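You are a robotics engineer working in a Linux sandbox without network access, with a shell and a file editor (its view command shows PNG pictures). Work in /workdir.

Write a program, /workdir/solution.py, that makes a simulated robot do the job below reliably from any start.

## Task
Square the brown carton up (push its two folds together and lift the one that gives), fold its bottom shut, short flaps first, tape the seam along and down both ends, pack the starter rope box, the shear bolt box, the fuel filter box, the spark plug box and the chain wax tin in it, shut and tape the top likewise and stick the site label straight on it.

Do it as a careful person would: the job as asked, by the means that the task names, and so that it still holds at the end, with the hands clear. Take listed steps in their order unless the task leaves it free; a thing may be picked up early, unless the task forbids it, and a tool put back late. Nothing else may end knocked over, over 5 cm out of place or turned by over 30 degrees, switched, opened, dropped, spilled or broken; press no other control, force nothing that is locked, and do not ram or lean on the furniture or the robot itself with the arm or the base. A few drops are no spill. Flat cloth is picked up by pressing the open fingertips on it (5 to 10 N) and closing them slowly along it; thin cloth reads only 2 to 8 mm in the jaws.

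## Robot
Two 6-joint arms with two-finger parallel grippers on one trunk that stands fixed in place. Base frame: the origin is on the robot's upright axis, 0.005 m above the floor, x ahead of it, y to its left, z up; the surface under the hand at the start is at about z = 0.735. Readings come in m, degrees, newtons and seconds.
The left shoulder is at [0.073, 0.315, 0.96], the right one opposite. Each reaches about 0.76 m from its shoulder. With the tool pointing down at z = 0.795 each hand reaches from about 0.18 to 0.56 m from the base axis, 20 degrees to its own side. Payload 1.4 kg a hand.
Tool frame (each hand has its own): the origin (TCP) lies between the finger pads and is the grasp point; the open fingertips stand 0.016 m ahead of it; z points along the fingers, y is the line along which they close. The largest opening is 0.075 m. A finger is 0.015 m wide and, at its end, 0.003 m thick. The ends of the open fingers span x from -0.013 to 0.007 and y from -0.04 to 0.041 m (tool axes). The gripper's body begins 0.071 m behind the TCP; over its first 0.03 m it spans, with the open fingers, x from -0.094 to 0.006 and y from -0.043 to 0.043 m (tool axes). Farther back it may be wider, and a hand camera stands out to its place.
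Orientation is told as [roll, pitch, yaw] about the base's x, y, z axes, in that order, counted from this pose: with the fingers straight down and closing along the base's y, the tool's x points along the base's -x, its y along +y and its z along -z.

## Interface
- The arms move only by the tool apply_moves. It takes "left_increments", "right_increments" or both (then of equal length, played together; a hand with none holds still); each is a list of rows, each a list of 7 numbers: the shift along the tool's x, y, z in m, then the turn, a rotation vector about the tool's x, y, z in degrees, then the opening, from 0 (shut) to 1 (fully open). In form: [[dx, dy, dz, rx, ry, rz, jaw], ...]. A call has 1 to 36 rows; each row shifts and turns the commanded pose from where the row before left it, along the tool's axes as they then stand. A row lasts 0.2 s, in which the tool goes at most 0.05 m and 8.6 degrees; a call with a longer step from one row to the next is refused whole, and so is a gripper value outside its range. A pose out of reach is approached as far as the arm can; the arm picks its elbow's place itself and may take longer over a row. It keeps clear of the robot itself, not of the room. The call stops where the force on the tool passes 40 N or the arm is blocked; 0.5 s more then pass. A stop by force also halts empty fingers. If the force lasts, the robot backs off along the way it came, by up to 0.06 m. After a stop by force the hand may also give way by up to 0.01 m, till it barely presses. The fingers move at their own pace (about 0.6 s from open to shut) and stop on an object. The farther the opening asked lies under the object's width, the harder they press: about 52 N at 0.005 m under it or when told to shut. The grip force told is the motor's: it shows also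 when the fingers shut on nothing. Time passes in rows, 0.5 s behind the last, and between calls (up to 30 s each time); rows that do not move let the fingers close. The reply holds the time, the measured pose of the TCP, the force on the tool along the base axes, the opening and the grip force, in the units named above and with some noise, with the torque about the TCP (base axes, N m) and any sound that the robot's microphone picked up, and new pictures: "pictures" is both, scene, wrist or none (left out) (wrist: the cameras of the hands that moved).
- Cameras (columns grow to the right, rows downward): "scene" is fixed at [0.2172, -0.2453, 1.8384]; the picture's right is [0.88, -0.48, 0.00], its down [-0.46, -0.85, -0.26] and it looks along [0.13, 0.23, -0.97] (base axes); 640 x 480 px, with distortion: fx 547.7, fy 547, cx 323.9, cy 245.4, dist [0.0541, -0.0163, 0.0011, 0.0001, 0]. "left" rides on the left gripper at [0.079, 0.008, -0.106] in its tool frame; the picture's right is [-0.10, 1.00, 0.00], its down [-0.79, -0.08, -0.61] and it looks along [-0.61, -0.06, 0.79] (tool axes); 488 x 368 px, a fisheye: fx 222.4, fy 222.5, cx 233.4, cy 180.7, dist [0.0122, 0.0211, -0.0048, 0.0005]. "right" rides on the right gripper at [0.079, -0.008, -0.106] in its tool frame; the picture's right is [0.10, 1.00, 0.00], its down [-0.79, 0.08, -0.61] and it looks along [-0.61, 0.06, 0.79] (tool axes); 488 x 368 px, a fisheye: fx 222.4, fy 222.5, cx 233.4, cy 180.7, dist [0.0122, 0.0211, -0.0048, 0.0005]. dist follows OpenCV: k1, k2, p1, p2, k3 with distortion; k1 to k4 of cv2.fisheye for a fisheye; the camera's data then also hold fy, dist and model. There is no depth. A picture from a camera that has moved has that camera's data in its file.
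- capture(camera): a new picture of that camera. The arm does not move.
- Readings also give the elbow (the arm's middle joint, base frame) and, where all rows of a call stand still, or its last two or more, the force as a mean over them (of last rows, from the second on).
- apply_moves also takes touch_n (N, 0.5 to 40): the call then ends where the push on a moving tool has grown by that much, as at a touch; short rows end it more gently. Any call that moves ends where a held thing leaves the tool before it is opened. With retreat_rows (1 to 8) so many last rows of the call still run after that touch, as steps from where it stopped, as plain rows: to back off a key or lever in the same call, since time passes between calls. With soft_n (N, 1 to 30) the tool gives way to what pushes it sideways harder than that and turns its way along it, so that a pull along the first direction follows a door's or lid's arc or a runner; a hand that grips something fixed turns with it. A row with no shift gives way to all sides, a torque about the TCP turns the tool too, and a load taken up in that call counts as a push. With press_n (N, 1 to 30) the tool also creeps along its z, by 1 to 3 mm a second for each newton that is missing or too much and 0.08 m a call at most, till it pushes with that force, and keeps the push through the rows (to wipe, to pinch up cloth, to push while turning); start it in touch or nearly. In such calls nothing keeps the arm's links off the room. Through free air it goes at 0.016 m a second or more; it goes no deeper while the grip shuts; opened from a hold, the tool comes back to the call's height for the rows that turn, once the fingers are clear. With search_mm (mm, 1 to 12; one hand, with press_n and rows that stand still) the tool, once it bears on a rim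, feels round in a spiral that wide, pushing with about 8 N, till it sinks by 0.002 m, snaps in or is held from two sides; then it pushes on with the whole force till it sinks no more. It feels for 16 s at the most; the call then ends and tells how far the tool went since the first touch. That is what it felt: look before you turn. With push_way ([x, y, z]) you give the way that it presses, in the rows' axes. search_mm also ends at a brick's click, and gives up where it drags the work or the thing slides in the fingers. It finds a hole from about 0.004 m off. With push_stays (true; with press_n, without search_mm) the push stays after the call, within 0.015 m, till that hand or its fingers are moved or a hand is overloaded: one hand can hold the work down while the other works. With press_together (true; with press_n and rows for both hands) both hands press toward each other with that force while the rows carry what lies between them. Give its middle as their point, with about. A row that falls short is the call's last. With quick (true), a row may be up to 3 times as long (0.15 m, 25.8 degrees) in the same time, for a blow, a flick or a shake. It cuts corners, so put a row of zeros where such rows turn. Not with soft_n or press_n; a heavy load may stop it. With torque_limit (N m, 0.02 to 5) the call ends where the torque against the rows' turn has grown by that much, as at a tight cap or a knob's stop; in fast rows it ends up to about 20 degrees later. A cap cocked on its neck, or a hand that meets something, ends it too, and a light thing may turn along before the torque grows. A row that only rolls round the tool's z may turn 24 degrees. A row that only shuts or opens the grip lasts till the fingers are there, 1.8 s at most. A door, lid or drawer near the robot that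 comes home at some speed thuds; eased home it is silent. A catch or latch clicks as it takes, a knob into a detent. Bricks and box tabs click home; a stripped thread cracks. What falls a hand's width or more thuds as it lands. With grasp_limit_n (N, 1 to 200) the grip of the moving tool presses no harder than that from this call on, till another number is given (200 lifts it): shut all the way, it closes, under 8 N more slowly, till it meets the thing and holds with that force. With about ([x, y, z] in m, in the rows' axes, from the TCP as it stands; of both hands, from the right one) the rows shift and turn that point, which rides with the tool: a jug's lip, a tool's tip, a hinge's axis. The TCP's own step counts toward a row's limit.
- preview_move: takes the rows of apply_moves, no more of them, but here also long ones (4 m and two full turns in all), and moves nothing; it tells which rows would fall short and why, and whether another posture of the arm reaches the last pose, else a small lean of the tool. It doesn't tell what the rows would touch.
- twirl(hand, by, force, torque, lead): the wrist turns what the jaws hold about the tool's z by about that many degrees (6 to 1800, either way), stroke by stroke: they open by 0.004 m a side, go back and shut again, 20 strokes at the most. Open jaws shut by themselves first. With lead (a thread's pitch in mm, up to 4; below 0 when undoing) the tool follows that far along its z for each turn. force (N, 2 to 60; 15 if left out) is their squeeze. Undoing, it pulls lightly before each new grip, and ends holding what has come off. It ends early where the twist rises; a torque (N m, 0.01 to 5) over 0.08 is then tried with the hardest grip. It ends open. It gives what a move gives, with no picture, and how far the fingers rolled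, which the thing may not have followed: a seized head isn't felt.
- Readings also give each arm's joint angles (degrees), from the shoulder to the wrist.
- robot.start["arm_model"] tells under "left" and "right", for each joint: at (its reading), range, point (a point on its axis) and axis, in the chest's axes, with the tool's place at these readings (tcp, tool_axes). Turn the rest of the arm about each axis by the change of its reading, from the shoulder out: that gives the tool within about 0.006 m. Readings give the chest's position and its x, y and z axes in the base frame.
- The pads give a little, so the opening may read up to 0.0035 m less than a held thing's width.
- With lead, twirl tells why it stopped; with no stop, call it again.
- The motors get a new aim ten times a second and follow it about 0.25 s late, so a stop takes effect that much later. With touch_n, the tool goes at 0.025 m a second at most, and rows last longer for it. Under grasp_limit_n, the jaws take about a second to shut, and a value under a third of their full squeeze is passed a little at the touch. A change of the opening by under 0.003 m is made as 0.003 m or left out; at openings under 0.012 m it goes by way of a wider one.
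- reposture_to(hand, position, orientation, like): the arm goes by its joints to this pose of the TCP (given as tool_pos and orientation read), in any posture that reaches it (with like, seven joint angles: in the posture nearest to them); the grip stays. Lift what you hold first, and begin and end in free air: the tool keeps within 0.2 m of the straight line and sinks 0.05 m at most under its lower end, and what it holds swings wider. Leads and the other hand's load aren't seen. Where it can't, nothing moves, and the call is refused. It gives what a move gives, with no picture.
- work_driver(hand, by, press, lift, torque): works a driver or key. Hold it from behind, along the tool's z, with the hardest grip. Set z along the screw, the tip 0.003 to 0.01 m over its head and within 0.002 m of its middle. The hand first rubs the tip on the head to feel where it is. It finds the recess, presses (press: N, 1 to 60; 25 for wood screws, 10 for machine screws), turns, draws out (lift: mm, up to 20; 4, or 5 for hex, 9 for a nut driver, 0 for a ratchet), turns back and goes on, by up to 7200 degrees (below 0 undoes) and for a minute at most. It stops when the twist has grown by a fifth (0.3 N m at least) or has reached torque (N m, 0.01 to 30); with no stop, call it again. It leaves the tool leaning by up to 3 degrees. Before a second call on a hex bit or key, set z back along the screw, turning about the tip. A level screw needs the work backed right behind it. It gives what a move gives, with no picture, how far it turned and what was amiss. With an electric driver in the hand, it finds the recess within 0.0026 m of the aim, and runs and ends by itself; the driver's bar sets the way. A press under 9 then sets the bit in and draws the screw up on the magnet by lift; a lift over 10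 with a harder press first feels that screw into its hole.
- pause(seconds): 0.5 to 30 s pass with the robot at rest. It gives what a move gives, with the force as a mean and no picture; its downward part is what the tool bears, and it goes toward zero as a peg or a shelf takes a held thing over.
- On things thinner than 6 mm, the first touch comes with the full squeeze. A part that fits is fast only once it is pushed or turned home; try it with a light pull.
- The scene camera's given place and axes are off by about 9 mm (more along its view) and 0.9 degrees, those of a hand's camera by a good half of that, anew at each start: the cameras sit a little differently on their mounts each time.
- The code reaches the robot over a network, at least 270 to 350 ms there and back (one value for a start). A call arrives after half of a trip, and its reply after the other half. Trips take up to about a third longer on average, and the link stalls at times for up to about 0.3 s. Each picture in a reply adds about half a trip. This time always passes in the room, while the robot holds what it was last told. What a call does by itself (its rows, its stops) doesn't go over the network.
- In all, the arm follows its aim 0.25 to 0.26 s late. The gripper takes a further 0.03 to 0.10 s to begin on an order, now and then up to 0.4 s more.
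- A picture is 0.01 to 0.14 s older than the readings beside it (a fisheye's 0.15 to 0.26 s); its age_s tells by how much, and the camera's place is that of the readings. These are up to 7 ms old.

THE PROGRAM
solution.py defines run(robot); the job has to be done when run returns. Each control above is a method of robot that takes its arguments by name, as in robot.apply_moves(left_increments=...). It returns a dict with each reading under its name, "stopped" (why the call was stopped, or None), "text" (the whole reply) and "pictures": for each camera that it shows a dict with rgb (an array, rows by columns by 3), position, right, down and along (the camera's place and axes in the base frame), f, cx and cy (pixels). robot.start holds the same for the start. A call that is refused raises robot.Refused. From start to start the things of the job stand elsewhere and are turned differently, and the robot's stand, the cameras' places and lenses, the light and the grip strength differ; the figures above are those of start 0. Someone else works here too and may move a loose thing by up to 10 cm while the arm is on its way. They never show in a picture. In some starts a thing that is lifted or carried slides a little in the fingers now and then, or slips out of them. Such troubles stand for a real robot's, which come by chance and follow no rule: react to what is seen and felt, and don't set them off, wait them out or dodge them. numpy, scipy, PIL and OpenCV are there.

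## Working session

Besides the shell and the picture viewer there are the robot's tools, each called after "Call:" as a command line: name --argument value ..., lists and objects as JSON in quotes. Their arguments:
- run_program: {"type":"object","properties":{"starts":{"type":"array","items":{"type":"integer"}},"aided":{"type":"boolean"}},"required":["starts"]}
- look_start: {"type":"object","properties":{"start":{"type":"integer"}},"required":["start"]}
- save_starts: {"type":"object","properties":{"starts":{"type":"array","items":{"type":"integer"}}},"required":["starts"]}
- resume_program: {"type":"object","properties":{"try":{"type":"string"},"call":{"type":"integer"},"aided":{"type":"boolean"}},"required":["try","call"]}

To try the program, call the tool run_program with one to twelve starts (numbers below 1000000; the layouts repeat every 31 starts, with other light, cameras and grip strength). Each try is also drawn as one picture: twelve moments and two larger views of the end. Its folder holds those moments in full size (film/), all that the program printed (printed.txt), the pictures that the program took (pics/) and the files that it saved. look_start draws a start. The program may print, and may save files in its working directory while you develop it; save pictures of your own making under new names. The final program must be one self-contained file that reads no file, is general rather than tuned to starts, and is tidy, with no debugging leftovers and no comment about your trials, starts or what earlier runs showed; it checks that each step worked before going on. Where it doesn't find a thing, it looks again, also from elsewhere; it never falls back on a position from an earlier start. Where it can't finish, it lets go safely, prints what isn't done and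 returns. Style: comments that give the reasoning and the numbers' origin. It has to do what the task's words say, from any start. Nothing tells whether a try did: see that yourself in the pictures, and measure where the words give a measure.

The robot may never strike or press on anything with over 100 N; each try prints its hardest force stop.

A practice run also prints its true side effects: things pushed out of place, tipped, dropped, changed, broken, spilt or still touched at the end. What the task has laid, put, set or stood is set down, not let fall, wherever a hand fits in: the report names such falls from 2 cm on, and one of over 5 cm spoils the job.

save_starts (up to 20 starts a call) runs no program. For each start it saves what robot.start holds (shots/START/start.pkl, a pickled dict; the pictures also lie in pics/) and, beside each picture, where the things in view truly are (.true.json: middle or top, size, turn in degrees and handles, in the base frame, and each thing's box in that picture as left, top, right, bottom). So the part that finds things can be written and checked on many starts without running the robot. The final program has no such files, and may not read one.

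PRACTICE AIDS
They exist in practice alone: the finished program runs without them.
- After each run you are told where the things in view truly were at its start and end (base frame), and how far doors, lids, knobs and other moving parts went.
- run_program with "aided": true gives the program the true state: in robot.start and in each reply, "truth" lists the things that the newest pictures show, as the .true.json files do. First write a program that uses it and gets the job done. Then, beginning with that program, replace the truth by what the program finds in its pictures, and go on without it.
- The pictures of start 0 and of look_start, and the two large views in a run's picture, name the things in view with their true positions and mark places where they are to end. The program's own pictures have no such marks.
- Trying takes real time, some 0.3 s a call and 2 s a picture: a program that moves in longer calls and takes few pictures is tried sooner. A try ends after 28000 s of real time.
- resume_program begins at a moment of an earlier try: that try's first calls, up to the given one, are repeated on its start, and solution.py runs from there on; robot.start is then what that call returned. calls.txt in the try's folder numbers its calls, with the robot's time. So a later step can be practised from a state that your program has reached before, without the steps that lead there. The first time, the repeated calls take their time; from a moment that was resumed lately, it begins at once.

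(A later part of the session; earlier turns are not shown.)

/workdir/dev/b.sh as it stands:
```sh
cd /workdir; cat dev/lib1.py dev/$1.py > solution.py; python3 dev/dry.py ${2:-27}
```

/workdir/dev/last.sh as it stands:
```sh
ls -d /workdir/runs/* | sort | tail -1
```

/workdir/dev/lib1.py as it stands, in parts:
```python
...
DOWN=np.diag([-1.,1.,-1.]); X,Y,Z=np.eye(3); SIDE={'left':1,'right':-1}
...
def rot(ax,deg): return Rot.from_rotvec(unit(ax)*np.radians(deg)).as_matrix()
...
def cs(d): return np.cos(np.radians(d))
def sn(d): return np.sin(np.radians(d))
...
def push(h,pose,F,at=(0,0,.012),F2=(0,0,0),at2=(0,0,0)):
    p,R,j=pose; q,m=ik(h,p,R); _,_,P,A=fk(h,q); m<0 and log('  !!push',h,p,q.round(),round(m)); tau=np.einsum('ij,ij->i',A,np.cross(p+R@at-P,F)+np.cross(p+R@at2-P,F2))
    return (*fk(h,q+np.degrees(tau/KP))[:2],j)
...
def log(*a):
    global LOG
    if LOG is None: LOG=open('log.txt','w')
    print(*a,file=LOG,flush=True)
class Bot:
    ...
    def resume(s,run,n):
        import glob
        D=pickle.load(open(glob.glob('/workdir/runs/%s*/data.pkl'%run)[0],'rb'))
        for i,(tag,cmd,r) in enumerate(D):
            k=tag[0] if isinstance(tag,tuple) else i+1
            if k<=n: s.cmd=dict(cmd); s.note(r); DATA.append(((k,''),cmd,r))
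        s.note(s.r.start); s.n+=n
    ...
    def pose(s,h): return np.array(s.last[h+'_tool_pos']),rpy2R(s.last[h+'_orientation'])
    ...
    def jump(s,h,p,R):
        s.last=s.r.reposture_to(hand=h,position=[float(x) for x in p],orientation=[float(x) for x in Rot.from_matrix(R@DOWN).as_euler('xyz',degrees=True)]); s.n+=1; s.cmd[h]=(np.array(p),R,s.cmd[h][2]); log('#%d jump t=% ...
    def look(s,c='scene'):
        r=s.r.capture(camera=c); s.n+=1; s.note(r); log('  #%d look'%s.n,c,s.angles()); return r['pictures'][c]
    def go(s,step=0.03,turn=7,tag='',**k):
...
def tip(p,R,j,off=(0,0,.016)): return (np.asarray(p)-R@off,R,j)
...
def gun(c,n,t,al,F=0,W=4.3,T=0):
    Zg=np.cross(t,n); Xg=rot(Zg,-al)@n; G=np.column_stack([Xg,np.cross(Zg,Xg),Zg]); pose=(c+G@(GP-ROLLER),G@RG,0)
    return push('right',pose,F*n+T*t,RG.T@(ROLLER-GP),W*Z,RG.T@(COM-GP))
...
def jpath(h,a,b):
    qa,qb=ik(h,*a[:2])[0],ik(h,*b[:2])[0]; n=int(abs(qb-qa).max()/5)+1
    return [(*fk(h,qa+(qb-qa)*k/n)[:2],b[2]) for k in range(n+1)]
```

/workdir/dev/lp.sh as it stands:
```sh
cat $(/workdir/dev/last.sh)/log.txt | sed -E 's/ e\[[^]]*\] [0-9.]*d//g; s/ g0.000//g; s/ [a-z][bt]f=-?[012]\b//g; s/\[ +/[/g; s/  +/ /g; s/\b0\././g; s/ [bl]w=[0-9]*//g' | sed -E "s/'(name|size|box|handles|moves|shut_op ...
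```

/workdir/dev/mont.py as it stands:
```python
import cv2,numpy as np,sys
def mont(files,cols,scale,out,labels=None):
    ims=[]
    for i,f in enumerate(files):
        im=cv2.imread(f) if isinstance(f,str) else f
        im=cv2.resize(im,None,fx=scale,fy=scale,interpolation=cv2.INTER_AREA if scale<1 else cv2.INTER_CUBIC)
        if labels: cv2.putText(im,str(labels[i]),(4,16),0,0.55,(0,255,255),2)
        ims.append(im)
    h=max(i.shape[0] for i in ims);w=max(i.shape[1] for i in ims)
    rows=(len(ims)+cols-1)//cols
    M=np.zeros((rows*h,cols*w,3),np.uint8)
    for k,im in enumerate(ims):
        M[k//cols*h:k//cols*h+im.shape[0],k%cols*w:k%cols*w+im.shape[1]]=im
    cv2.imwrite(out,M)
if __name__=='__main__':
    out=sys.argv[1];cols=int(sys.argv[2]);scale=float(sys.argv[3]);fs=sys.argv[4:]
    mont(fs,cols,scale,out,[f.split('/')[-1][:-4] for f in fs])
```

```bash
cd /workdir; for e in e11 e12 e13 e14; do echo "== $e"; cat dev/$e.py; done; cat dev/dry.py dev/cam.py dev/tr.py
```

```text
== e11
def run(robot):
    b=Bot(robot); b.resume('021',52); yaw=-93; z0=.734
    u=rot(Z,yaw)@X; v=np.cross(Z,u); c=np.array([.45,.023,z0+.174]); Rz=rot(Z,yaw+90)
    def H(h,a,r,pitch=20,f=0):
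        s=SIDE[h]; i=s*u; e=sn(a)*i+cs(a)*Z; n=cs(a)*i-sn(a)*Z
        return push(h,tip(c-.11*i+r*e-.004*n,Rz@rot(Z,-s*85)@rot(Y,-pitch)@DOWN,0,(.007,0,.016)),f*n,(0,0,.016))
    def both(*a,**k): return {h:H(h,*a,**k) for h in SIDE}
    b.go(**both(45,.075,25))
    for a,p,f in ((90,25,3),(120,22,4),(140,20,4),(155,15,5),(170,10,5),(130,20,0),(90,25,0),(50,25,0)):
        b.go(**both(a,.055,p,f),step=.008,tag='a%d'%a,pictures='scene')
    b.go(**both(-20,.11,30),pictures='scene')
    b.go(left=(np.array([.35,.33,1.02]),rot(Z,-30)@rot(Y,-30)@DOWN,0))
    def P(c,turn,z,j): R=rot(Z,turn); return tip(c+R@(-.077*v)+z*Z,R@rot(Z,87)@rot(Y,-15)@DOWN,j)
    b.go(right=[P(c,0,.1,.5),P(c,0,.045,.5)],step=.015); b.go(right=P(c,0,.045,0))
    c2=np.array([.485,-.06,c[2]])
    b.go(right=[P(c+(c2-c)*k,-70*k,.05,0) for k in (.2,.4,.6,.8,1)],step=.01,turn=4,pictures='scene')
    b.go(right=[P(c2,-70,.05,.5)]*4+[P(c2,-70,.11,.5)],pictures='scene')
    for n,t in b.seen.items(): 'wall' in n and log(t)
== e12
def run(robot):
    b=Bot(robot); b.resume('022',63); yaw=-93; z0=.734
    u=rot(Z,yaw)@X; v=np.cross(Z,u); c=np.array([.45,.023,z0+.174]); Rz=rot(Z,yaw+90)
    def P(c,turn,z,j): R=rot(Z,turn); return tip(c+R@(-.077*v+.02*u)+z*Z,R@rot(Z,87)@rot(Y,-35)@DOWN,j)
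    b.go(right=[P(c,0,.1,.5),P(c,0,.045,.5)],step=.015); b.go(right=P(c,0,.045,0))
    c2=np.array([.475,-.06,c[2]])
    b.go(right=[P(c+(c2-c)*k,-70*k,.05,0) for k in (.2,.4,.6,.8,1)],step=.01,turn=4,pictures='scene')
    b.go(right=[P(c2,-70,.05,.5)]*4+[P(c2,-70,.11,.5)],pictures='scene')
    b.go(right=(np.array([.38,-.27,1.04]),rot(Z,70)@rot(Y,-45)@DOWN,0),pictures='scene')
    for n,t in b.seen.items(): 'wall' in n and log(t)
== e13
def run(robot):
    b=Bot(robot); b.resume('023',68); z0=.734
    t=-rot(Z,18)@X; w=rot(Z,18)@Y; c=np.array([.4725,-.0515,z0+.1775])
    def H(h,a,r,pitch=45,fh=0,fv=0,along=0):
        s=SIDE[h]; i=-s*w; e=sn(a)*i+cs(a)*Z; n=cs(a)*i-sn(a)*Z
        return push(h,tip(c+along*t-.075*i+r*e-.004*n,rot(Z,-s*70)@rot(Y,-pitch)@DOWN,0,(.0,0,.016)),fh*i-fv*Z,(0,0,.016))
    for h in SIDE: b.jump(h,*b.cmd[h][:2])
    b.go(left=H('left',-35,.07,55),right=H('right',-40,.07,28))
    P=((-10,.055,28,2,0),(10,.055,28,4.5,1.5),(35,.053,28,4,3.5),(60,.05,35,3,6),(88,.048,50,0,9))
    for a,r,p,fh,fv in P: b.go(right=H('right',a,r,p,fh,fv),left=H('left',-5,.05,55,fh),step=.008,tag='R%d'%a,pictures='scene')
    b.go(left=H('left',-25,.06,25))
    for a,r,p,fh,fv in P: b.go(left=H('left',a,r,p,fh,fv),right=H('right',88,.048,55,fh,9),step=.008,tag='L%d'%a,pictures='scene')
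    b.go(right=[H('right',a,.055) for a in (70,40,10)]+[H('right',-50,.09,along=.03)],step=.01,tag='rel',pictures='scene')
    G=rot(Z,11); o=np.array([.55,-.296,.763]); p=o+G@GP; R=G@RG
    b.go(right=[(p+.22*Z,R,.7),(p+.08*Z,R,.7)],tag='above')
    b.go(right=(p-.004*Z,R,.7),step=.015,tag='down')
    b.go(right=(None,None,0),tag='shut')
    s=c+.016*Z-.06*t
    b.go(right=jpath('right',(p+.34*Z-.08*X,R,0),gun(s+.08*Z-.02*w,-Z,t,-55)),tag='over',pictures='both'); log(b.T['red tape gun'])
    for n,t in b.seen.items(): 'wall' in n and log(t)
== e14
def run(robot):
    b=Bot(robot); b.resume('026',83); z0=.734
    t=-rot(Z,13)@X; w=rot(Z,13)@Y; c=np.array([.4605,-.0235,z0+.1775])
    def H(h,a,r,pitch=45,fh=0,fv=0,along=0):
        s=SIDE[h]; i=-s*w; e=sn(a)*i+cs(a)*Z; n=cs(a)*i-sn(a)*Z
        return push(h,tip(c+along*t-.075*i+r*e-.004*n,rot(Z,-s*70)@rot(Y,-pitch)@DOWN,0,(.0,0,.016)),fh*i-fv*Z,(0,0,.016))
    b.go(left=H('left',85,.04,62,0,9),right=H('right',-40,.07,28),pictures='scene')
    P=((-5,.055,28,4,0),(15,.06,28,8,1),(35,.06,28,7,3),(60,.055,35,4,6),(88,.048,50,0,9))
    for a,r,p,fh,fv in P: b.go(right=H('right',a,r,p,fh,fv),left=H('left',85,.04,62,fh*.8,10),step=.008,tag='R%d'%a,pictures='scene')
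    b.go(right=[H('right',a,.055) for a in (70,40,10)]+[H('right',-50,.09,along=.03)],step=.01,tag='rel',pictures='scene')
    G=rot(Z,11); o=np.array([.55,-.296,.763]); p=o+G@GP; R=G@RG
    b.go(right=[(p+.22*Z,R,.7),(p+.08*Z,R,.7)],tag='above')
    b.go(right=(p-.004*Z,R,.7),step=.015,tag='down')
    b.go(right=(None,None,0),tag='shut')
    s=c+.016*Z-.06*t
    b.go(right=jpath('right',(p+.34*Z-.08*X,R,0),gun(s+.08*Z-.02*w,-Z,t,-55)),tag='over',pictures='both'); log(b.T['red tape gun'])
    b.go(right=[gun(s+.02*Z-.01*w,-Z,t,-55,3),gun(s,-Z,t,-55,6),gun(s,-Z,t,-55,10)],left=(None,None,None),step=.008,tag='press',pictures='both'); log(b.T['red tape gun'])
    b.go(right=[gun(s+.05*t,-Z,t,-55,10,T=2)],left=(None,None,None),step=.006,tag='pull',pictures='both'); log(b.T['red tape gun'])
    b.go(right=[gun(s+.11*t,-Z,t,-55,10,T=2)],left=(None,None,None),step=.006,tag='pull',pictures='both'); log(b.T['red tape gun'])
# kinematic dry run of an experiment: python3 dev/dry.py START
import sys,os;sys.path.insert(0,'/workdir/dev')
from tr import *
os.makedirs('/tmp/dry',exist_ok=True);os.chdir('/tmp/dry')
G={};exec(open('/workdir/solution.py').read(),G);np=G['np'];Rot=G['Rot'];s=int(sys.argv[1])
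class Fake:
    def __init__(f):
        f.start=start(s);f.start['truth']=list(truth(s).values());f.P={h:[np.array(f.start[h+'_tool_pos']),G['rpy2R'](f.start[h+'_orientation'])] for h in('left','right')}
    def apply_moves(f,**k):
        r=dict(f.start);r['stopped']=None
        for h,P in f.P.items():
            for w in k.get(h+'_increments',[]): P[0]=P[0]+P[1]@w[:3];P[1]=P[1]@Rot.from_rotvec(w[3:6],degrees=True).as_matrix()
            r[h+'_tool_pos']=P[0];r[h+'_orientation']=Rot.from_matrix(P[1]@G['DOWN']).as_euler('xyz',degrees=True);r[h+'_mean force']=[0,0,0]
        return r
    pause=capture=reposture_to=apply_moves
G['run'](Fake());print(''.join(l for l in open('log.txt') if '!!' in l) or 'dry ok')
import json,cv2,numpy as np
def load(path):
    c=json.load(open(path+'.json')); c['rgb']=cv2.imread(path+'.png')[...,::-1].copy(); return c
def Rc(c): return np.column_stack([c['right'],c['down'],c['along']])
def proj(c,P):
    q=(np.asarray(P,float)-c['position'])@Rc(c); x,y,z=q[...,0],q[...,1],q[...,2]; k=c['dist']
    if c['model']=='fisheye':
        r=np.hypot(x,y)+1e-12; t=np.arctan2(r,z); d=t*(1+k[0]*t**2+k[1]*t**4+k[2]*t**6+k[3]*t**8)/r; u,v=x*d,y*d
    else:
        x=x/z;y=y/z;r2=x*x+y*y;d=1+k[0]*r2+k[1]*r2**2+k[4]*r2**3
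        u=x*d+2*k[2]*x*y+k[3]*(r2+2*x*x);v=y*d+k[2]*(r2+2*y*y)+2*k[3]*x*y
    return np.stack([c['f']*u+c['cx'],c['fy']*v+c['cy']],-1)
def ortho(c,o,ex,ey,xr,yr,res,grid=0.01):
    xs=np.arange(xr[0],xr[1],res);ys=np.arange(yr[1],yr[0],-res)
    P=np.asarray(o)+xs[None,:,None]*np.asarray(ex)+ys[:,None,None]*np.asarray(ey)
    uv=proj(c,P).astype(np.float32); im=cv2.remap(c['rgb'][...,::-1].copy(),uv[...,0],uv[...,1],cv2.INTER_CUBIC)
    if grid:
        for x in np.arange(np.ceil(xr[0]/grid),xr[1]/grid):
            for y in np.arange(np.ceil(yr[0]/grid),yr[1]/grid):
                cv2.circle(im,(int(round((x*grid-xr[0])/res)),int(round((yr[1]-y*grid)/res))),2 if x%5==0 and y%5==0 else 0,(255,0,0) if x==0 and y==0 else (0,255,255),-1)
    return im
import json,pickle
def truth(s):
    T={}
    for c in ['scene','left','right']:
        for t in json.load(open(f'/workdir/shots/{s}/pics/000_{c}.true.json'))['things']:
            T[t['name']]=t
    return T
def start(s): return pickle.load(open(f'/workdir/shots/{s}/start.pkl','rb'))
```

View /workdir/start0/pics/000_scene.png

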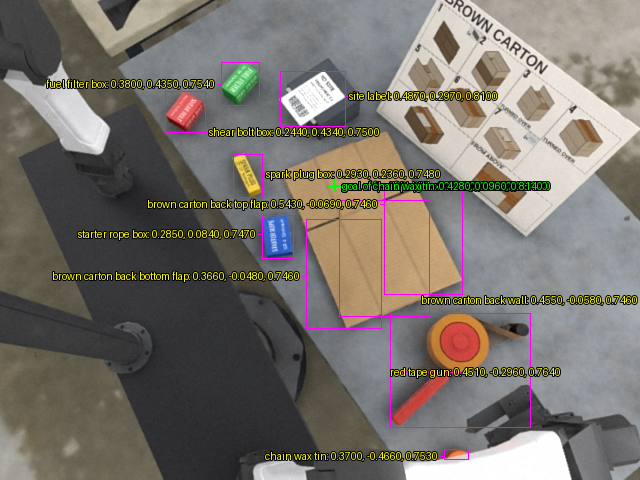

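View /workdir/v/a.png

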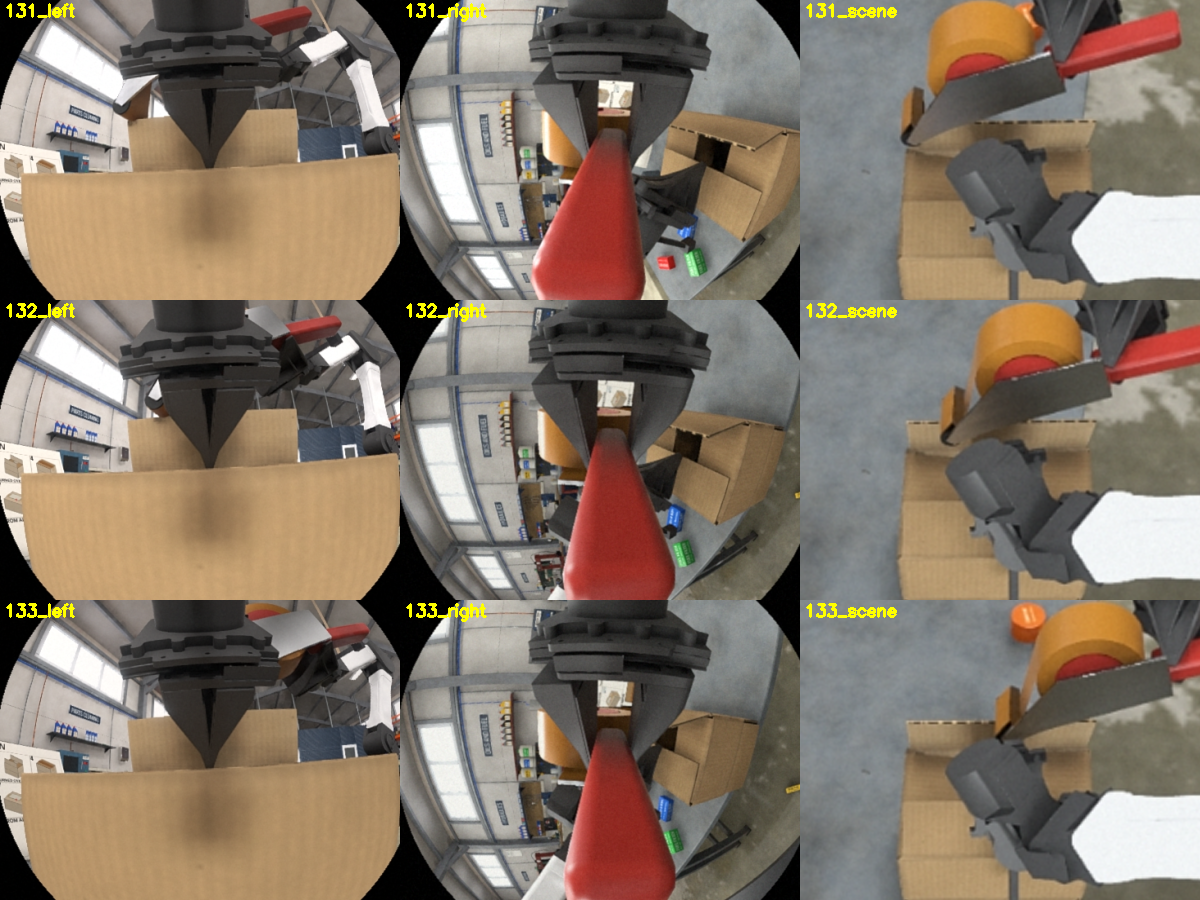

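```bash
cd /workdir; cat > dev/e15.py <<'E'
def run(robot):
    b=Bot(robot); b.resume('023',68); z0=.734
    t=-rot(Z,18)@X; w=rot(Z,18)@Y; c=np.array([.4725,-.0515,z0+.1775])
    def H(h,d,z,pitch=45,fh=0,fv=0,along=0,j=0):
        s=SIDE[h]; i=-s*w
        return push(h,tip(c+along*t-d*i+z*Z,rot(Z,-s*70)@rot(Y,-pitch)@DOWN,j,(.0,0,.016)),fh*i-fv*Z,(0,0,.016))
    def both(*a,**k): return {h:H(h,*a,**k) for h in SIDE}
    def tips(): log('   tips',[((b.pose(h)[0]+.016*b.pose(h)[1][:,2]-c)@np.column_stack([t,w,Z])) for h in SIDE])
    for h in SIDE: b.jump(h,*b.cmd[h][:2])
    b.go(**both(.115,.06,40))
    for d,z,fh,fv in ((.085,.058,2,0),(.075,.058,5,0),(.065,.056,7,.5),(.052,.05,8,1.5),(.04,.04,7,3),(.03,.026,4,5),(.024,.006,1,8),(.022,-.004,0,10)):
        b.go(**both(d,z,40,fh,fv),step=.008,tag='d%.3f'%d,pictures='scene'); tips()
E
bash dev/b.sh e15
```

```text
dry ok
```

Call:
resume_program --try "023_start27" --call 68 --aided true

```text
start 27: the program ran to its end; ended at 182 s after 11 calls; force stops 0; side effects: sp plug on the floor; sp carton back bottom is still touched; sp carton front bottom is still touched; picture: runs/028_start27/film.png
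truly, at the start (base frame, m): brown carton middle [0.522, 0.052, 0.736], turned -84.0 degrees; starter rope box middle [0.53, 0.295, 0.746], turned -68.0 degrees; brown carton inside top [0.478, 0.047, 0.813], turned -84.0 degrees; shear bolt box middle [0.501, 0.492, 0.749], turned 57.0 degrees; fuel filter box middle [0.413, 0.349, 0.753], turned -27.0 degrees; spark plug box middle [0.375, 0.026, 0.747], turned 103.0 degrees; chain wax tin middle [0.483, -0.448, 0.752], turned -67.0 degrees; site label middle [0.669, 0.297, 0.809], turned -93.0 degrees; red tape gun middle [0.55, -0.296, 0.763], turned 11.0 degrees; brown carton right bottom flap middle [0.457, -0.141, 0.739], turned to -0.0 degrees (shut 90.0, open 0.0); brown carton back bottom flap middle [0.449, -0.106, 0.745], turned to 0.0 degrees (shut 90.0, open 0.0); brown carton right wall middle [0.542, -0.132, 0.739], turned to 2.0 degrees (shut 90.0, open 0.0); brown carton back wall middle [0.538, -0.097, 0.745], turned to 178.0 degrees (shut 90.0, open 0.0)
truly, at the end (base frame, m): brown carton middle [0.449, 0.038, 0.861], turned -163.0 degrees; starter rope box middle [0.517, 0.29, 0.746], turned -69.0 degrees; shear bolt box middle [0.501, 0.492, 0.749], turned 57.0 degrees; fuel filter box middle [0.413, 0.349, 0.753], turned -27.0 degrees; spark plug box middle [0.297, 0.184, 0.007], turned 50.0 degrees; site label middle [0.669, 0.297, 0.809], turned -93.0 degrees; brown carton back bottom flap middle [0.478, -0.076, 0.923], turned to 71.8 degrees (shut 90.0, open 0.0); brown carton front bottom flap middle [0.46, 0.001, 0.911], turned to 90.5 degrees (shut 90.0, open 0.0); brown carton left bottom flap middle [0.539, -0.013, 0.904], turned to 95.4 degrees (shut 90.0, open 0.0); brown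 carton back wall middle [0.488, -0.111, 0.861], turned to 92.6 degrees (shut 90.0, open 0.0); brown carton right bottom flap middle [0.399, -0.06, 0.906], turned to 91.4 degrees (shut 90.0, open 0.0); brown carton left wall middle [0.576, -0.004, 0.861], turned to 87.4 degrees (shut 90.0, open 0.0); brown carton right wall middle [0.362, -0.07, 0.861], turned to 87.4 degrees (shut 90.0, open 0.0); brown carton front top flap middle [0.45, 0.035, 0.772], turned to 4.0 degrees (shut 90.0, open 0.0); brown carton back top flap middle [0.489, -0.112, 0.772], turned to -1.5 degrees (shut 90.0, open 0.0); brown carton left top flap middle [0.576, -0.004, 0.776], turned to -0.0 degrees (shut 90.0, open 0.0)
truly, parts that move: brown carton right bottom flap turns from 90 (shut) to 0 (open) degrees: -0 at the start, -0 to 91.4 on the way, 91.4 at the end; brown carton back bottom flap turns from 90 (shut) to 0 (open) degrees: 0 at the start, -1.3 to 71.8 on the way, 71.8 at the end; brown carton right wall turns from 90 (shut) to 0 (open) degrees: 2 at the start, 2 to 88.2 on the way, 87.4 at the end; brown carton back wall turns from 90 (shut) to 0 (open) degrees: 178 at the start, 91.8 to 178 on the way, 92.6 at the end; brown carton right top flap turns from 90 (shut) to 0 (open) degrees: 0 at the start, 0 to 0 on the way, 0 at the end; brown carton front bottom flap turns from 90 (shut) to 0 (open) degrees: 1 at the start, 1 to 90.5 on the way, 90.5 at the end; brown carton back top flap turns from 90 (shut) to 0 (open) degrees: 1.2 at the start, -1.5 to 1.2 on the way, -1.5 at the end; brown carton left bottom flap turns from 90 (shut) to 0 (open) degrees: 95.4 at the start, 95.4 to 95.4 on the way, 95.4 at the end
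```

```bash
cd /workdir; bash dev/lp.sh; python3 dev/sm.py -l 8 -p .47,-.05,.9 -w .5
```

```text
#69 jump t=163 left [.001 -.002 -.003]
#70 jump t=164 right [.001 -.001 -.007]
#71 t=167 |l p[.429 .073 .983] F[-5 2 -2] |r p[.5 -.172 .986] F[-5 0 -3] 
#72 d0.085 t=169 |l p[.443 .035 .987] F[-3 1 -1] |r p[.491 -.135 .98 ] F[1 0 0] lbf=95 rbf=90 rw=87 in=[.474, -.046, .905] -161.0
 tips [array([.001, .081, .064]), array([.002, -.076, .056])]
#73 d0.075 t=171 |l p[.448 .025 .99 ] F[-4 5 0] |r p[.488 -.127 .979] F[5 -4 2] bbf=7 fbf=9 lbf=95 rbf=90 rw=87 in=[.475, -.047, .905] -162.0
 tips [array([-. , .07 , .066]), array([.002, -.068, .056])]
#74 d0.065 t=173 |l p[.452 .013 .994] F[-6 7 1] |r p[.485 -.118 .979] F[4 -6 2] bbf=14 fbf=19 lbf=95 rbf=90 rw=87 in=[.474, -.046, .905] -162.0
 tips [array([-.001, .056, .071]), array([.002, -.059, .055])]
#75 d0.052 t=174 |l p[.457 -.002 .983] F[-7 8 0] |r p[.48 -.103 .976] F[4 -6 2] bbf=22 fbf=39 lbf=95 rbf=90 rw=87 in=[.472, -.038, .905] -163.0
 tips [array([-.001, .041, .06 ]), array([.003, -.042, .053])]
#76 d0.040 t=176 |l p[.459 -.011 .974] F[-7 7 2] |r p[.475 -.088 .966] F[6 -3 5] bbf=40 fbf=50 lbf=95 rbf=90 rw=87 in=[.472, -.038, .905] -163.0
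 tips [array([-. , .032, .051]), array([.003, -.026, .043])]
#77 d0.030 t=178 |l p[.462 -.017 .963] F[-2 5 6] |r p[.474 -.083 .959] F[1 -4 8] bbf=50 fbf=61 lbf=95 rbf=90 rw=87 in=[.472, -.038, .905] -163.0
 tips [array([-.001, .025, .04 ]), array([.002, -.022, .036])]
#78 d0.024 t=180 |l p[.463 -.019 .933] F[0 2 6] |r p[.475 -.084 .943] F[1 -2 12] bbf=67 fbf=90 ftf=4 lbf=95 rbf=90 rw=87 in=[.472, -.035, .905] -163.0
 tips [array([-.001, .024, .01 ]), array([.001, -.023, .019])]
#79 d0.022 t=182 |l p[.462 -.019 .931] F[-1 3 14] |r p[.475 -.083 .939] F[-1 -4 16] bbf=71 fbf=90 ftf=4 lbf=95 rbf=91 rw=87 in=[.472, -.036, .905] -163.0
 tips [array([-.001, .024, .008]), array([. , -.023, .016])]
```

View /workdir/v/a.png

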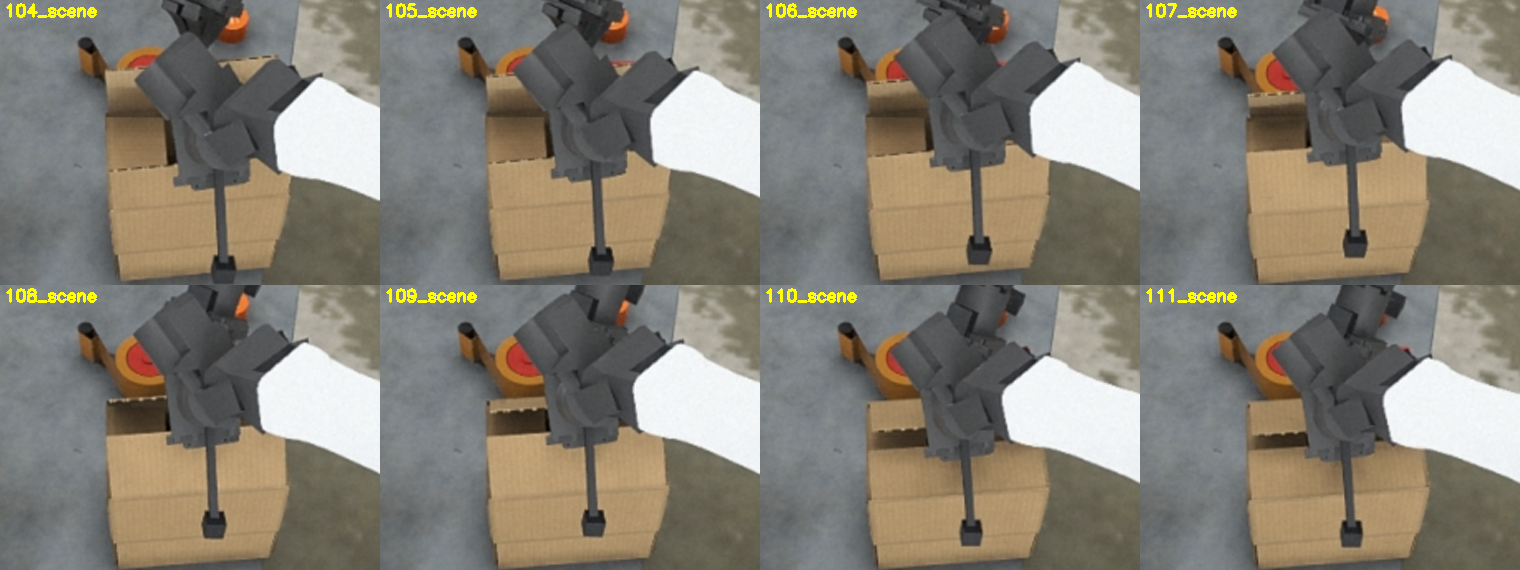

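```bash
cd /workdir; cat > dev/e16.py <<'E'
def run(robot):
    b=Bot(robot); b.resume('028',79); z0=.734
    t=-rot(Z,17)@X; w=rot(Z,17)@Y; c=np.array([.469,-.037,z0+.1775])
    def H(h,d,z,pitch=45,fh=0,fv=0,along=0,j=0):
        s=SIDE[h]; i=-s*w
        return push(h,tip(c+along*t-d*i+z*Z,rot(Z,-s*70)@rot(Y,-pitch)@DOWN,j,(.0,0,.016)),fh*i-fv*Z,(0,0,.016))
    def both(*a,**k): return {h:H(h,*a,**k) for h in SIDE}
    def tips(): log('   tips',[((b.pose(h)[0]+.016*b.pose(h)[1][:,2]-c)@np.column_stack([t,w,Z])) for h in SIDE])
    b.look('left'); b.look('right')
    b.go(left=[H('left',.03,.03,40,0,2),H('left',.05,.06,40,0,0)],right=(None,None,None),step=.008,pictures='both'); tips()
    b.go(left=[H('left',.035,.04,40,3,2),H('left',.025,.02,40,2,5),H('left',.02,.004,40,0,8)],right=(None,None,None),step=.008,pictures='both'); tips()
    b.go(left=[H('left',.02,.004,40,0,6,.05)],right=H('right',.035,.004,40,2,9),step=.008,pictures='both'); tips()
    b.go(left=[H('left',-.02,.004,40,3,7,.05)],right=H('right',.035,.004,40,3,9),step=.008,pictures='both'); tips()
E
bash dev/b.sh e16
```

```text
dry ok
```

Call:
resume_program --try "028_start27" --call 79 --aided true

```text
start 27: the program ran to its end; ended at 198 s after 6 calls; force stops 0; side effects: sp plug on the floor; sp carton back bottom is still touched; sp carton front bottom is still touched; picture: runs/029_start27/film.png
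truly, at the start (base frame, m): brown carton middle [0.522, 0.052, 0.736], turned -84.0 degrees; starter rope box middle [0.53, 0.295, 0.746], turned -68.0 degrees; brown carton inside top [0.478, 0.047, 0.813], turned -84.0 degrees; shear bolt box middle [0.501, 0.492, 0.749], turned 57.0 degrees; fuel filter box middle [0.413, 0.349, 0.753], turned -27.0 degrees; spark plug box middle [0.375, 0.026, 0.747], turned 103.0 degrees; chain wax tin middle [0.483, -0.448, 0.752], turned -67.0 degrees; site label middle [0.669, 0.297, 0.809], turned -93.0 degrees; red tape gun middle [0.55, -0.296, 0.763], turned 11.0 degrees; brown carton right bottom flap middle [0.457, -0.141, 0.739], turned to -0.0 degrees (shut 90.0, open 0.0); brown carton back bottom flap middle [0.449, -0.106, 0.745], turned to 0.0 degrees (shut 90.0, open 0.0); brown carton right wall middle [0.542, -0.132, 0.739], turned to 2.0 degrees (shut 90.0, open 0.0); brown carton back wall middle [0.538, -0.097, 0.745], turned to 178.0 degrees (shut 90.0, open 0.0)
truly, at the end (base frame, m): brown carton middle [0.444, 0.019, 0.861], turned -163.0 degrees; starter rope box middle [0.517, 0.29, 0.746], turned -69.0 degrees; brown carton inside top [0.467, -0.054, 0.905], turned -163.0 degrees; shear bolt box middle [0.501, 0.492, 0.749], turned 57.0 degrees; fuel filter box middle [0.413, 0.349, 0.753], turned -27.0 degrees; spark plug box middle [0.297, 0.184, 0.007], turned 50.0 degrees; chain wax tin middle [0.483, -0.448, 0.752], turned -67.0 degrees; site label middle [0.669, 0.297, 0.809], turned -93.0 degrees; brown carton back bottom flap middle [0.482, -0.09, 0.91], turned to 90.4 degrees (shut 90.0, open 0.0); brown carton front bottom flap middle [0.456, -0.017, 0.912], turned to 88.2 degrees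 (shut 90.0, open 0.0); brown carton right bottom flap middle [0.398, -0.075, 0.906], turned to 91.4 degrees (shut 90.0, open 0.0); brown carton back wall middle [0.493, -0.126, 0.86], turned to 88.8 degrees (shut 90.0, open 0.0); brown carton left bottom flap middle [0.54, -0.033, 0.903], turned to 95.3 degrees (shut 90.0, open 0.0); brown carton right wall middle [0.362, -0.087, 0.86], turned to 91.2 degrees (shut 90.0, open 0.0); brown carton left wall middle [0.576, -0.02, 0.86], turned to 91.2 degrees (shut 90.0, open 0.0); brown carton back top flap middle [0.491, -0.119, 0.771], turned to 10.3 degrees (shut 90.0, open 0.0)
truly, parts that move: brown carton right bottom flap turns from 90 (shut) to 0 (open) degrees: -0 at the start, -0 to 91.4 on the way, 91.4 at the end; brown carton back bottom flap turns from 90 (shut) to 0 (open) degrees: 0 at the start, -1.3 to 90.4 on the way, 90.4 at the end; brown carton right wall turns from 90 (shut) to 0 (open) degrees: 2 at the start, 2 to 91.2 on the way, 91.2 at the end; brown carton back wall turns from 90 (shut) to 0 (open) degrees: 178 at the start, 88.8 to 178 on the way, 88.8 at the end; brown carton right top flap turns from 90 (shut) to 0 (open) degrees: 0 at the start, 0 to 0 on the way, 0 at the end; brown carton front bottom flap turns from 90 (shut) to 0 (open) degrees: 1 at the start, 1 to 90.5 on the way, 88.2 at the end; brown carton back top flap turns from 90 (shut) to 0 (open) degrees: 1.2 at the start, -1.9 to 10.3 on the way, 10.3 at the end; brown carton left bottom flap turns from 90 (shut) to 0 (open) degrees: 95.4 at the start, 95.3 to 95.4 on the way, 95.3 at the end
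```

```bash
cd /workdir; bash dev/lp.sh; python3 dev/sm.py -c left,right -l 10 -n 4
```

```text
 #80 look left bbf=71 fbf=90 ftf=4 lbf=95 rbf=91 rw=87 in=[.472, -.036, .905] -163.0
 #81 look right bbf=71 fbf=90 ftf=4 lbf=95 rbf=91 rw=87 in=[.472, -.036, .905] -163.0
#82 t=187 |l p[.45 .02 .973] F[0 0 -2] |r p[.475 -.081 .928] F[-1 -2 13] bbf=90 fbf=51 lbf=95 rbf=90 rw=87 in=[.472, -.035, .905] -163.0
 tips [array([.001, .05 , .049]), array([.001, -.035, .005])]
#83 t=192 |l p[.458 -.009 .935] F[2 0 10] |r p[.475 -.082 .928] F[0 -2 13] bbf=90 fbf=87 ftf=4 lbf=95 rbf=90 rw=87 in=[.472, -.036, .905] -163.0
 tips [array([.002, .019, .012]), array([.001, -.036, .005])]
#84 t=194 |l p[.441 -.015 .935] F[8 -1 6] |r p[.474 -.079 .929] F[-3 -3 8] bbf=90 fbf=90 ftf=3 lbf=95 rbf=91 rw=90 in=[.463, -.037, .905] -163.0
 tips [array([.018, .019, .012]), array([.002, -.033, .006])]
#85 t=197 |l p[.443 -.035 .936] F[-3 12 8] |r p[.479 -.094 .929] F[2 -7 7] bbf=90 btf=10 fbf=88 lbf=95 rbf=91 rw=91 in=[.467, -.054, .905] -163.0
 tips [array([.023, -.001, .013]), array([.001, -.049, .005])]
```

View /workdir/v/a.png

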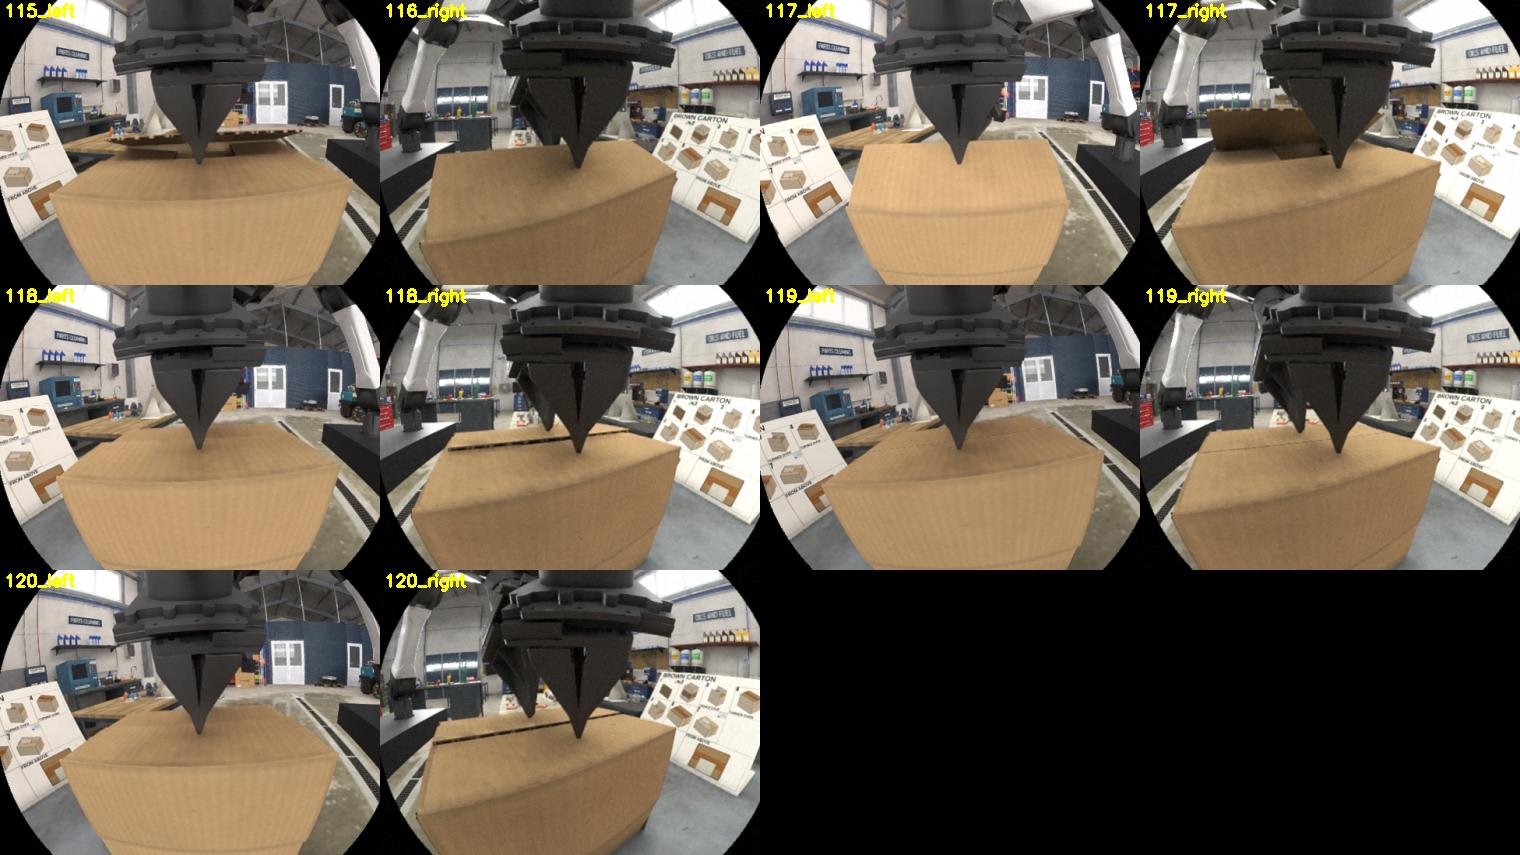

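```bash
cd /workdir
cat > dev/e17.py <<'E'
def run(robot):
    b=Bot(robot); b.resume('029',82); z0=.734
    t=-rot(Z,17)@X; w=rot(Z,17)@Y; c=np.array([.469,-.037,z0+.1775])
    def H(h,d,z,pitch=45,fh=0,fv=0,along=0,j=0,x=0):
        s=SIDE[h]; i=-s*w
        return push(h,tip(c+along*t-d*i+z*Z,rot(Z,-s*70)@rot(Y,-pitch)@DOWN,j,(x,0,.016)),fh*i-fv*Z,(0,0,.016))
    def tips(): log('   tips',[((b.pose(h)[0]+.016*b.pose(h)[1][:,2]-c)@np.column_stack([t,w,Z])) for h in SIDE])
    A=lambda a,f:H('left',.075-.076*sn(a)-.018,.076*cs(a)+.002,42,f*cs(a),f*sn(a),.05,0,-.013)
    b.go(left=[H('left',.05,.08,42,0,0,.05),H('left',0,.08,42,0,0,.05,0,-.013),A(50,0)],right=(None,None,None),step=.01,pictures='both'); tips()
    b.go(left=[A(60,3),A(75,5),A(90,7),A(90,13)],right=(None,None,None),step=.008,pictures='both'); tips()
    b.go(right=[H('right',.04,.04,40),H('right',.12,.08,40)],left=(None,None,None),step=.01,tag='rel',pictures='both'); tips()
    G=rot(Z,11); o=np.array([.55,-.296,.763]); p=o+G@GP; R=G@RG
    b.go(right=[(p+.22*Z,R,.7),(p+.08*Z,R,.7)],tag='above')
    b.go(right=(p-.004*Z,R,.7),step=.015,tag='down')
    b.go(right=(None,None,0),tag='shut')
    s=c+.016*Z-.08*t
    b.go(right=jpath('right',(p+.34*Z-.08*X,R,0),gun(s+.05*Z-.02*w,-Z,t,-55)),left=(None,None,None),tag='over',pictures='both'); log(b.T['red tape gun'])
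E
bash dev/b.sh e17
```

```text
dry ok
```

Call:
resume_program --try "029_start27" --call 82 --aided true

```text
start 27: the program ran to its end; ended at 217 s after 7 calls; force stops 0; side effects: sp plug on the floor; sp carton front bottom is still touched; sp gun is still touched; picture: runs/030_start27/film.png
truly, at the start (base frame, m): brown carton middle [0.522, 0.052, 0.736], turned -84.0 degrees; starter rope box middle [0.53, 0.295, 0.746], turned -68.0 degrees; brown carton inside top [0.478, 0.047, 0.813], turned -84.0 degrees; shear bolt box middle [0.501, 0.492, 0.749], turned 57.0 degrees; fuel filter box middle [0.413, 0.349, 0.753], turned -27.0 degrees; spark plug box middle [0.375, 0.026, 0.747], turned 103.0 degrees; chain wax tin middle [0.483, -0.448, 0.752], turned -67.0 degrees; site label middle [0.669, 0.297, 0.809], turned -93.0 degrees; red tape gun middle [0.55, -0.296, 0.763], turned 11.0 degrees; brown carton right bottom flap middle [0.457, -0.141, 0.739], turned to -0.0 degrees (shut 90.0, open 0.0); brown carton back bottom flap middle [0.449, -0.106, 0.745], turned to 0.0 degrees (shut 90.0, open 0.0); brown carton right wall middle [0.542, -0.132, 0.739], turned to 2.0 degrees (shut 90.0, open 0.0); brown carton back wall middle [0.538, -0.097, 0.745], turned to 178.0 degrees (shut 90.0, open 0.0)
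truly, at the end (base frame, m): brown carton middle [0.461, 0.01, 0.861], turned -166.0 degrees; starter rope box middle [0.517, 0.29, 0.746], turned -69.0 degrees; brown carton inside top [0.48, -0.064, 0.905], turned -166.0 degrees; shear bolt box middle [0.501, 0.492, 0.749], turned 57.0 degrees; fuel filter box middle [0.413, 0.349, 0.753], turned -27.0 degrees; spark plug box middle [0.297, 0.184, 0.007], turned 50.0 degrees; chain wax tin middle [0.483, -0.448, 0.752], turned -67.0 degrees; site label middle [0.669, 0.297, 0.809], turned -93.0 degrees; brown carton front bottom flap middle [0.47, -0.027, 0.911], turned to 90.5 degrees (shut 90.0, open 0.0); brown carton right bottom flap middle [0.406, -0.085, 0.906], turned to 91.7 degrees (shut 90.0, open 0.0); red tape gun middle [0.474, -0.068, 1.101], turned 11.0 degrees; brown carton back bottom flap middle [0.485, -0.111, 0.933], turned to 53.1 degrees (shut 90.0, open 0.0); brown carton right wall middle [0.368, -0.092, 0.86], turned to 87.7 degrees (shut 90.0, open 0.0); brown carton left bottom flap middle [0.548, -0.045, 0.903], turned to 96.0 degrees (shut 90.0, open 0.0); brown carton back wall middle [0.493, -0.14, 0.859], turned to 92.3 degrees (shut 90.0, open 0.0); brown carton left wall middle [0.585, -0.037, 0.86], turned to 87.7 degrees (shut 90.0, open 0.0)
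truly, parts that move: brown carton right bottom flap turns from 90 (shut) to 0 (open) degrees: -0 at the start, -0 to 91.7 on the way, 91.7 at the end; brown carton back bottom flap turns from 90 (shut) to 0 (open) degrees: 0 at the start, 0 to 90.4 on the way, 53.1 at the end; brown carton right wall turns from 90 (shut) to 0 (open) degrees: 2 at the start, 2 to 87.7 on the way, 87.7 at the end; brown carton back wall turns from 90 (shut) to 0 (open) degrees: 178 at the start, 92.3 to 178 on the way, 92.3 at the end; brown carton front bottom flap turns from 90 (shut) to 0 (open) degrees: 90.5 at the start, 51.6 to 90.5 on the way, 90.5 at the end; brown carton left bottom flap turns from 90 (shut) to 0 (open) degrees: 95.4 at the start, 95.3 to 96 on the way, 96 at the end; brown carton left wall turns from 90 (shut) to 0 (open) degrees: 87.4 at the start, 87.4 to 87.7 on the way, 87.7 at the end; brown carton front top flap turns from 90 (shut) to 0 (open) degrees: 4 at the start, -6.7 to 4 on the way, 1.1 at the end
```

```bash
cd /workdir; bash dev/lp.sh; python3 dev/sm.py -c left,right,scene -l 12 -n 3 -p .5,-.05,.93 -w .5
```

```text
#83 t=191 |l p[.416 -.034 .977] F[2 0 2] |r p[.475 -.081 .928] F[0 -1 14] bbf=90 fbf=54 lbf=95 rbf=90 rw=87 in=[.472, -.035, .905] -163.0
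 tips [array([.049, .007, .054]), array([.001, -.035, .005])]
#84 t=196 |l p[.426 -.052 .943] F[-4 7 17] |r p[.482 -.103 .926] F[-1 -8 14] bbf=90 btf=16 fbf=75 ftf=-6 lbf=95 rbf=90 rw=87 in=[.48, -.061, .903] -163.0
 tips [array([.045, -.013, .02 ]), array([.001, -.06 , .002])]
#85 rel t=202 |l p[.427 -.051 .931] F[0 3 15] |r p[.499 -.162 1.005] F[-6 0 -3] bbf=53 fbf=90 lbf=96 rbf=91 rw=87 in=[.48, -.064, .905] -166.0
 tips [array([.044, -.012, .008]), array([.002, -.12 , .081])]
#86 above t=206 |r p[.505 -.32 .851] F[0 0 2] g0.052 
#87 down t=208 |r p[.508 -.322 .766] F[0 -1 1] g0.052 
#88 shut t=209 |r p[.507 -.323 .765] F[1 0 0] g0.022 
#89 over t=216 |l p[.427 -.051 .931] F[-1 3 15] |r p[.424 -.079 1.119] F[-2 -1 -2] g0.022 bbf=53 fbf=90 lbf=96 rbf=91 rw=87 in=[.48, -.064, .905] -166.0
{'centre': [.474, -.068, 1.101], 'yaw': 11.0, 'tilt': 87, 'foot_top_z': [.96, 1.242], }
```

View /workdir/v/a.png

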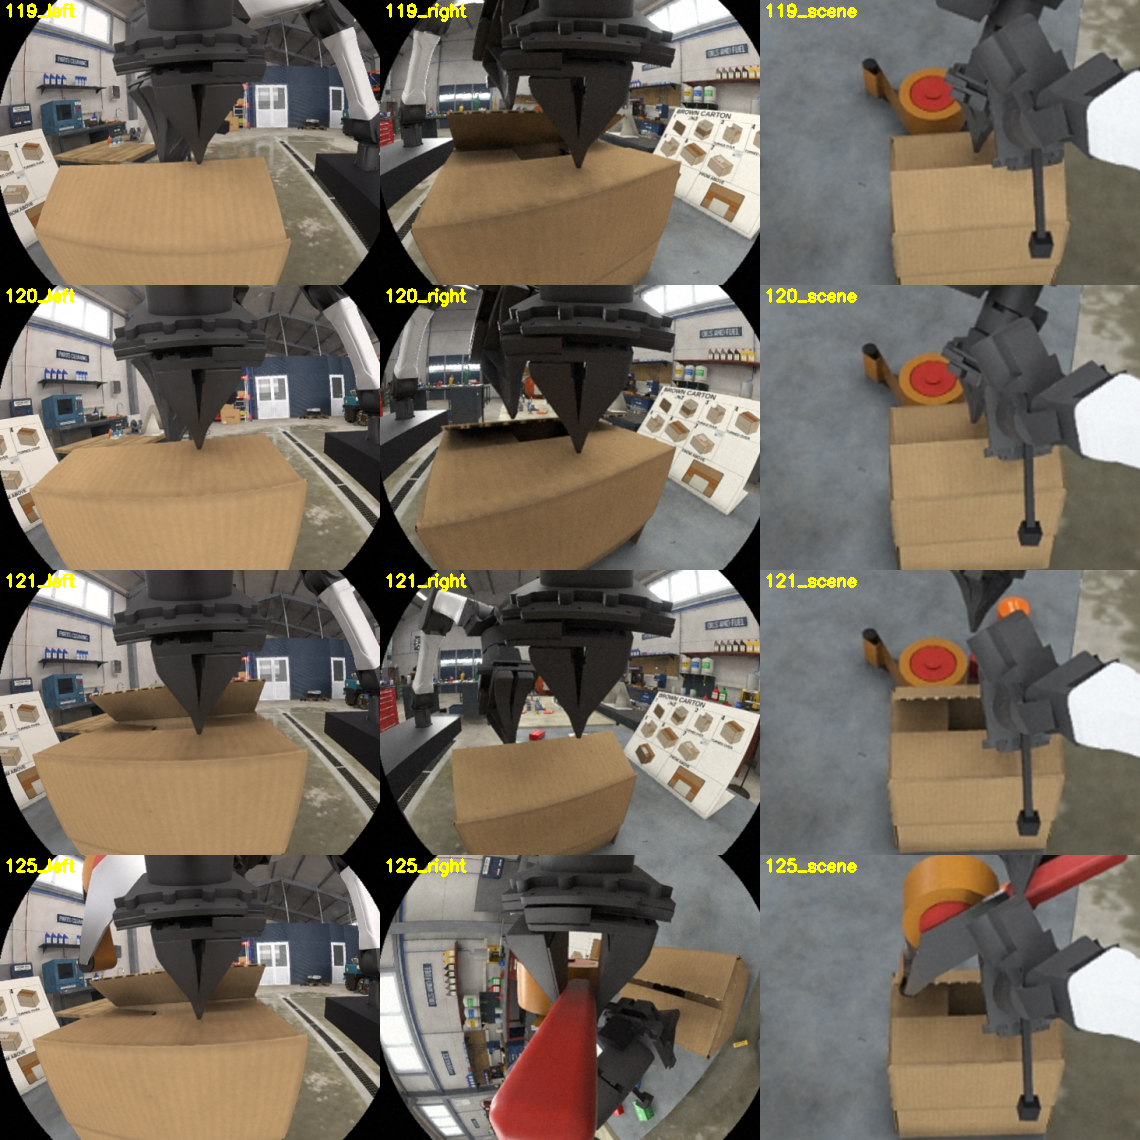

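```bash
cd /workdir; cat > dev/e18.py <<'E'
def run(robot):
    b=Bot(robot); b.resume('030',89); z0=.734
    t=-rot(Z,14)@X; w=rot(Z,14)@Y; c=np.array([.477,-.066,z0+.1775])
    s=c+.016*Z-.075*t+.016*w; N=(None,None,None)
    def G(tag,*P): b.go(right=list(P),left=N,step=.006,tag=tag,pictures='both'); g=b.T['red tape gun']; log('   ',g['centre'],g['yaw'],g.get('tilt'),g.get('foot_top_z'),[n for n in b.seen if 'tape' in n and 'gun' not in n])
    G('press',gun(s+.045*Z-.018*w,-Z,t,-55,0),gun(s+.025*Z-.008*w,-Z,t,-55,5),gun(s,-Z,t,-55,8),gun(s,-Z,t,-55,13))
    G('pull',gun(s+.03*t,-Z,t,-55,13,T=2))
    G('pull',gun(s+.06*t,-Z,t,-55,13,T=2))
E
bash dev/b.sh e18
```

```text
dry ok
```

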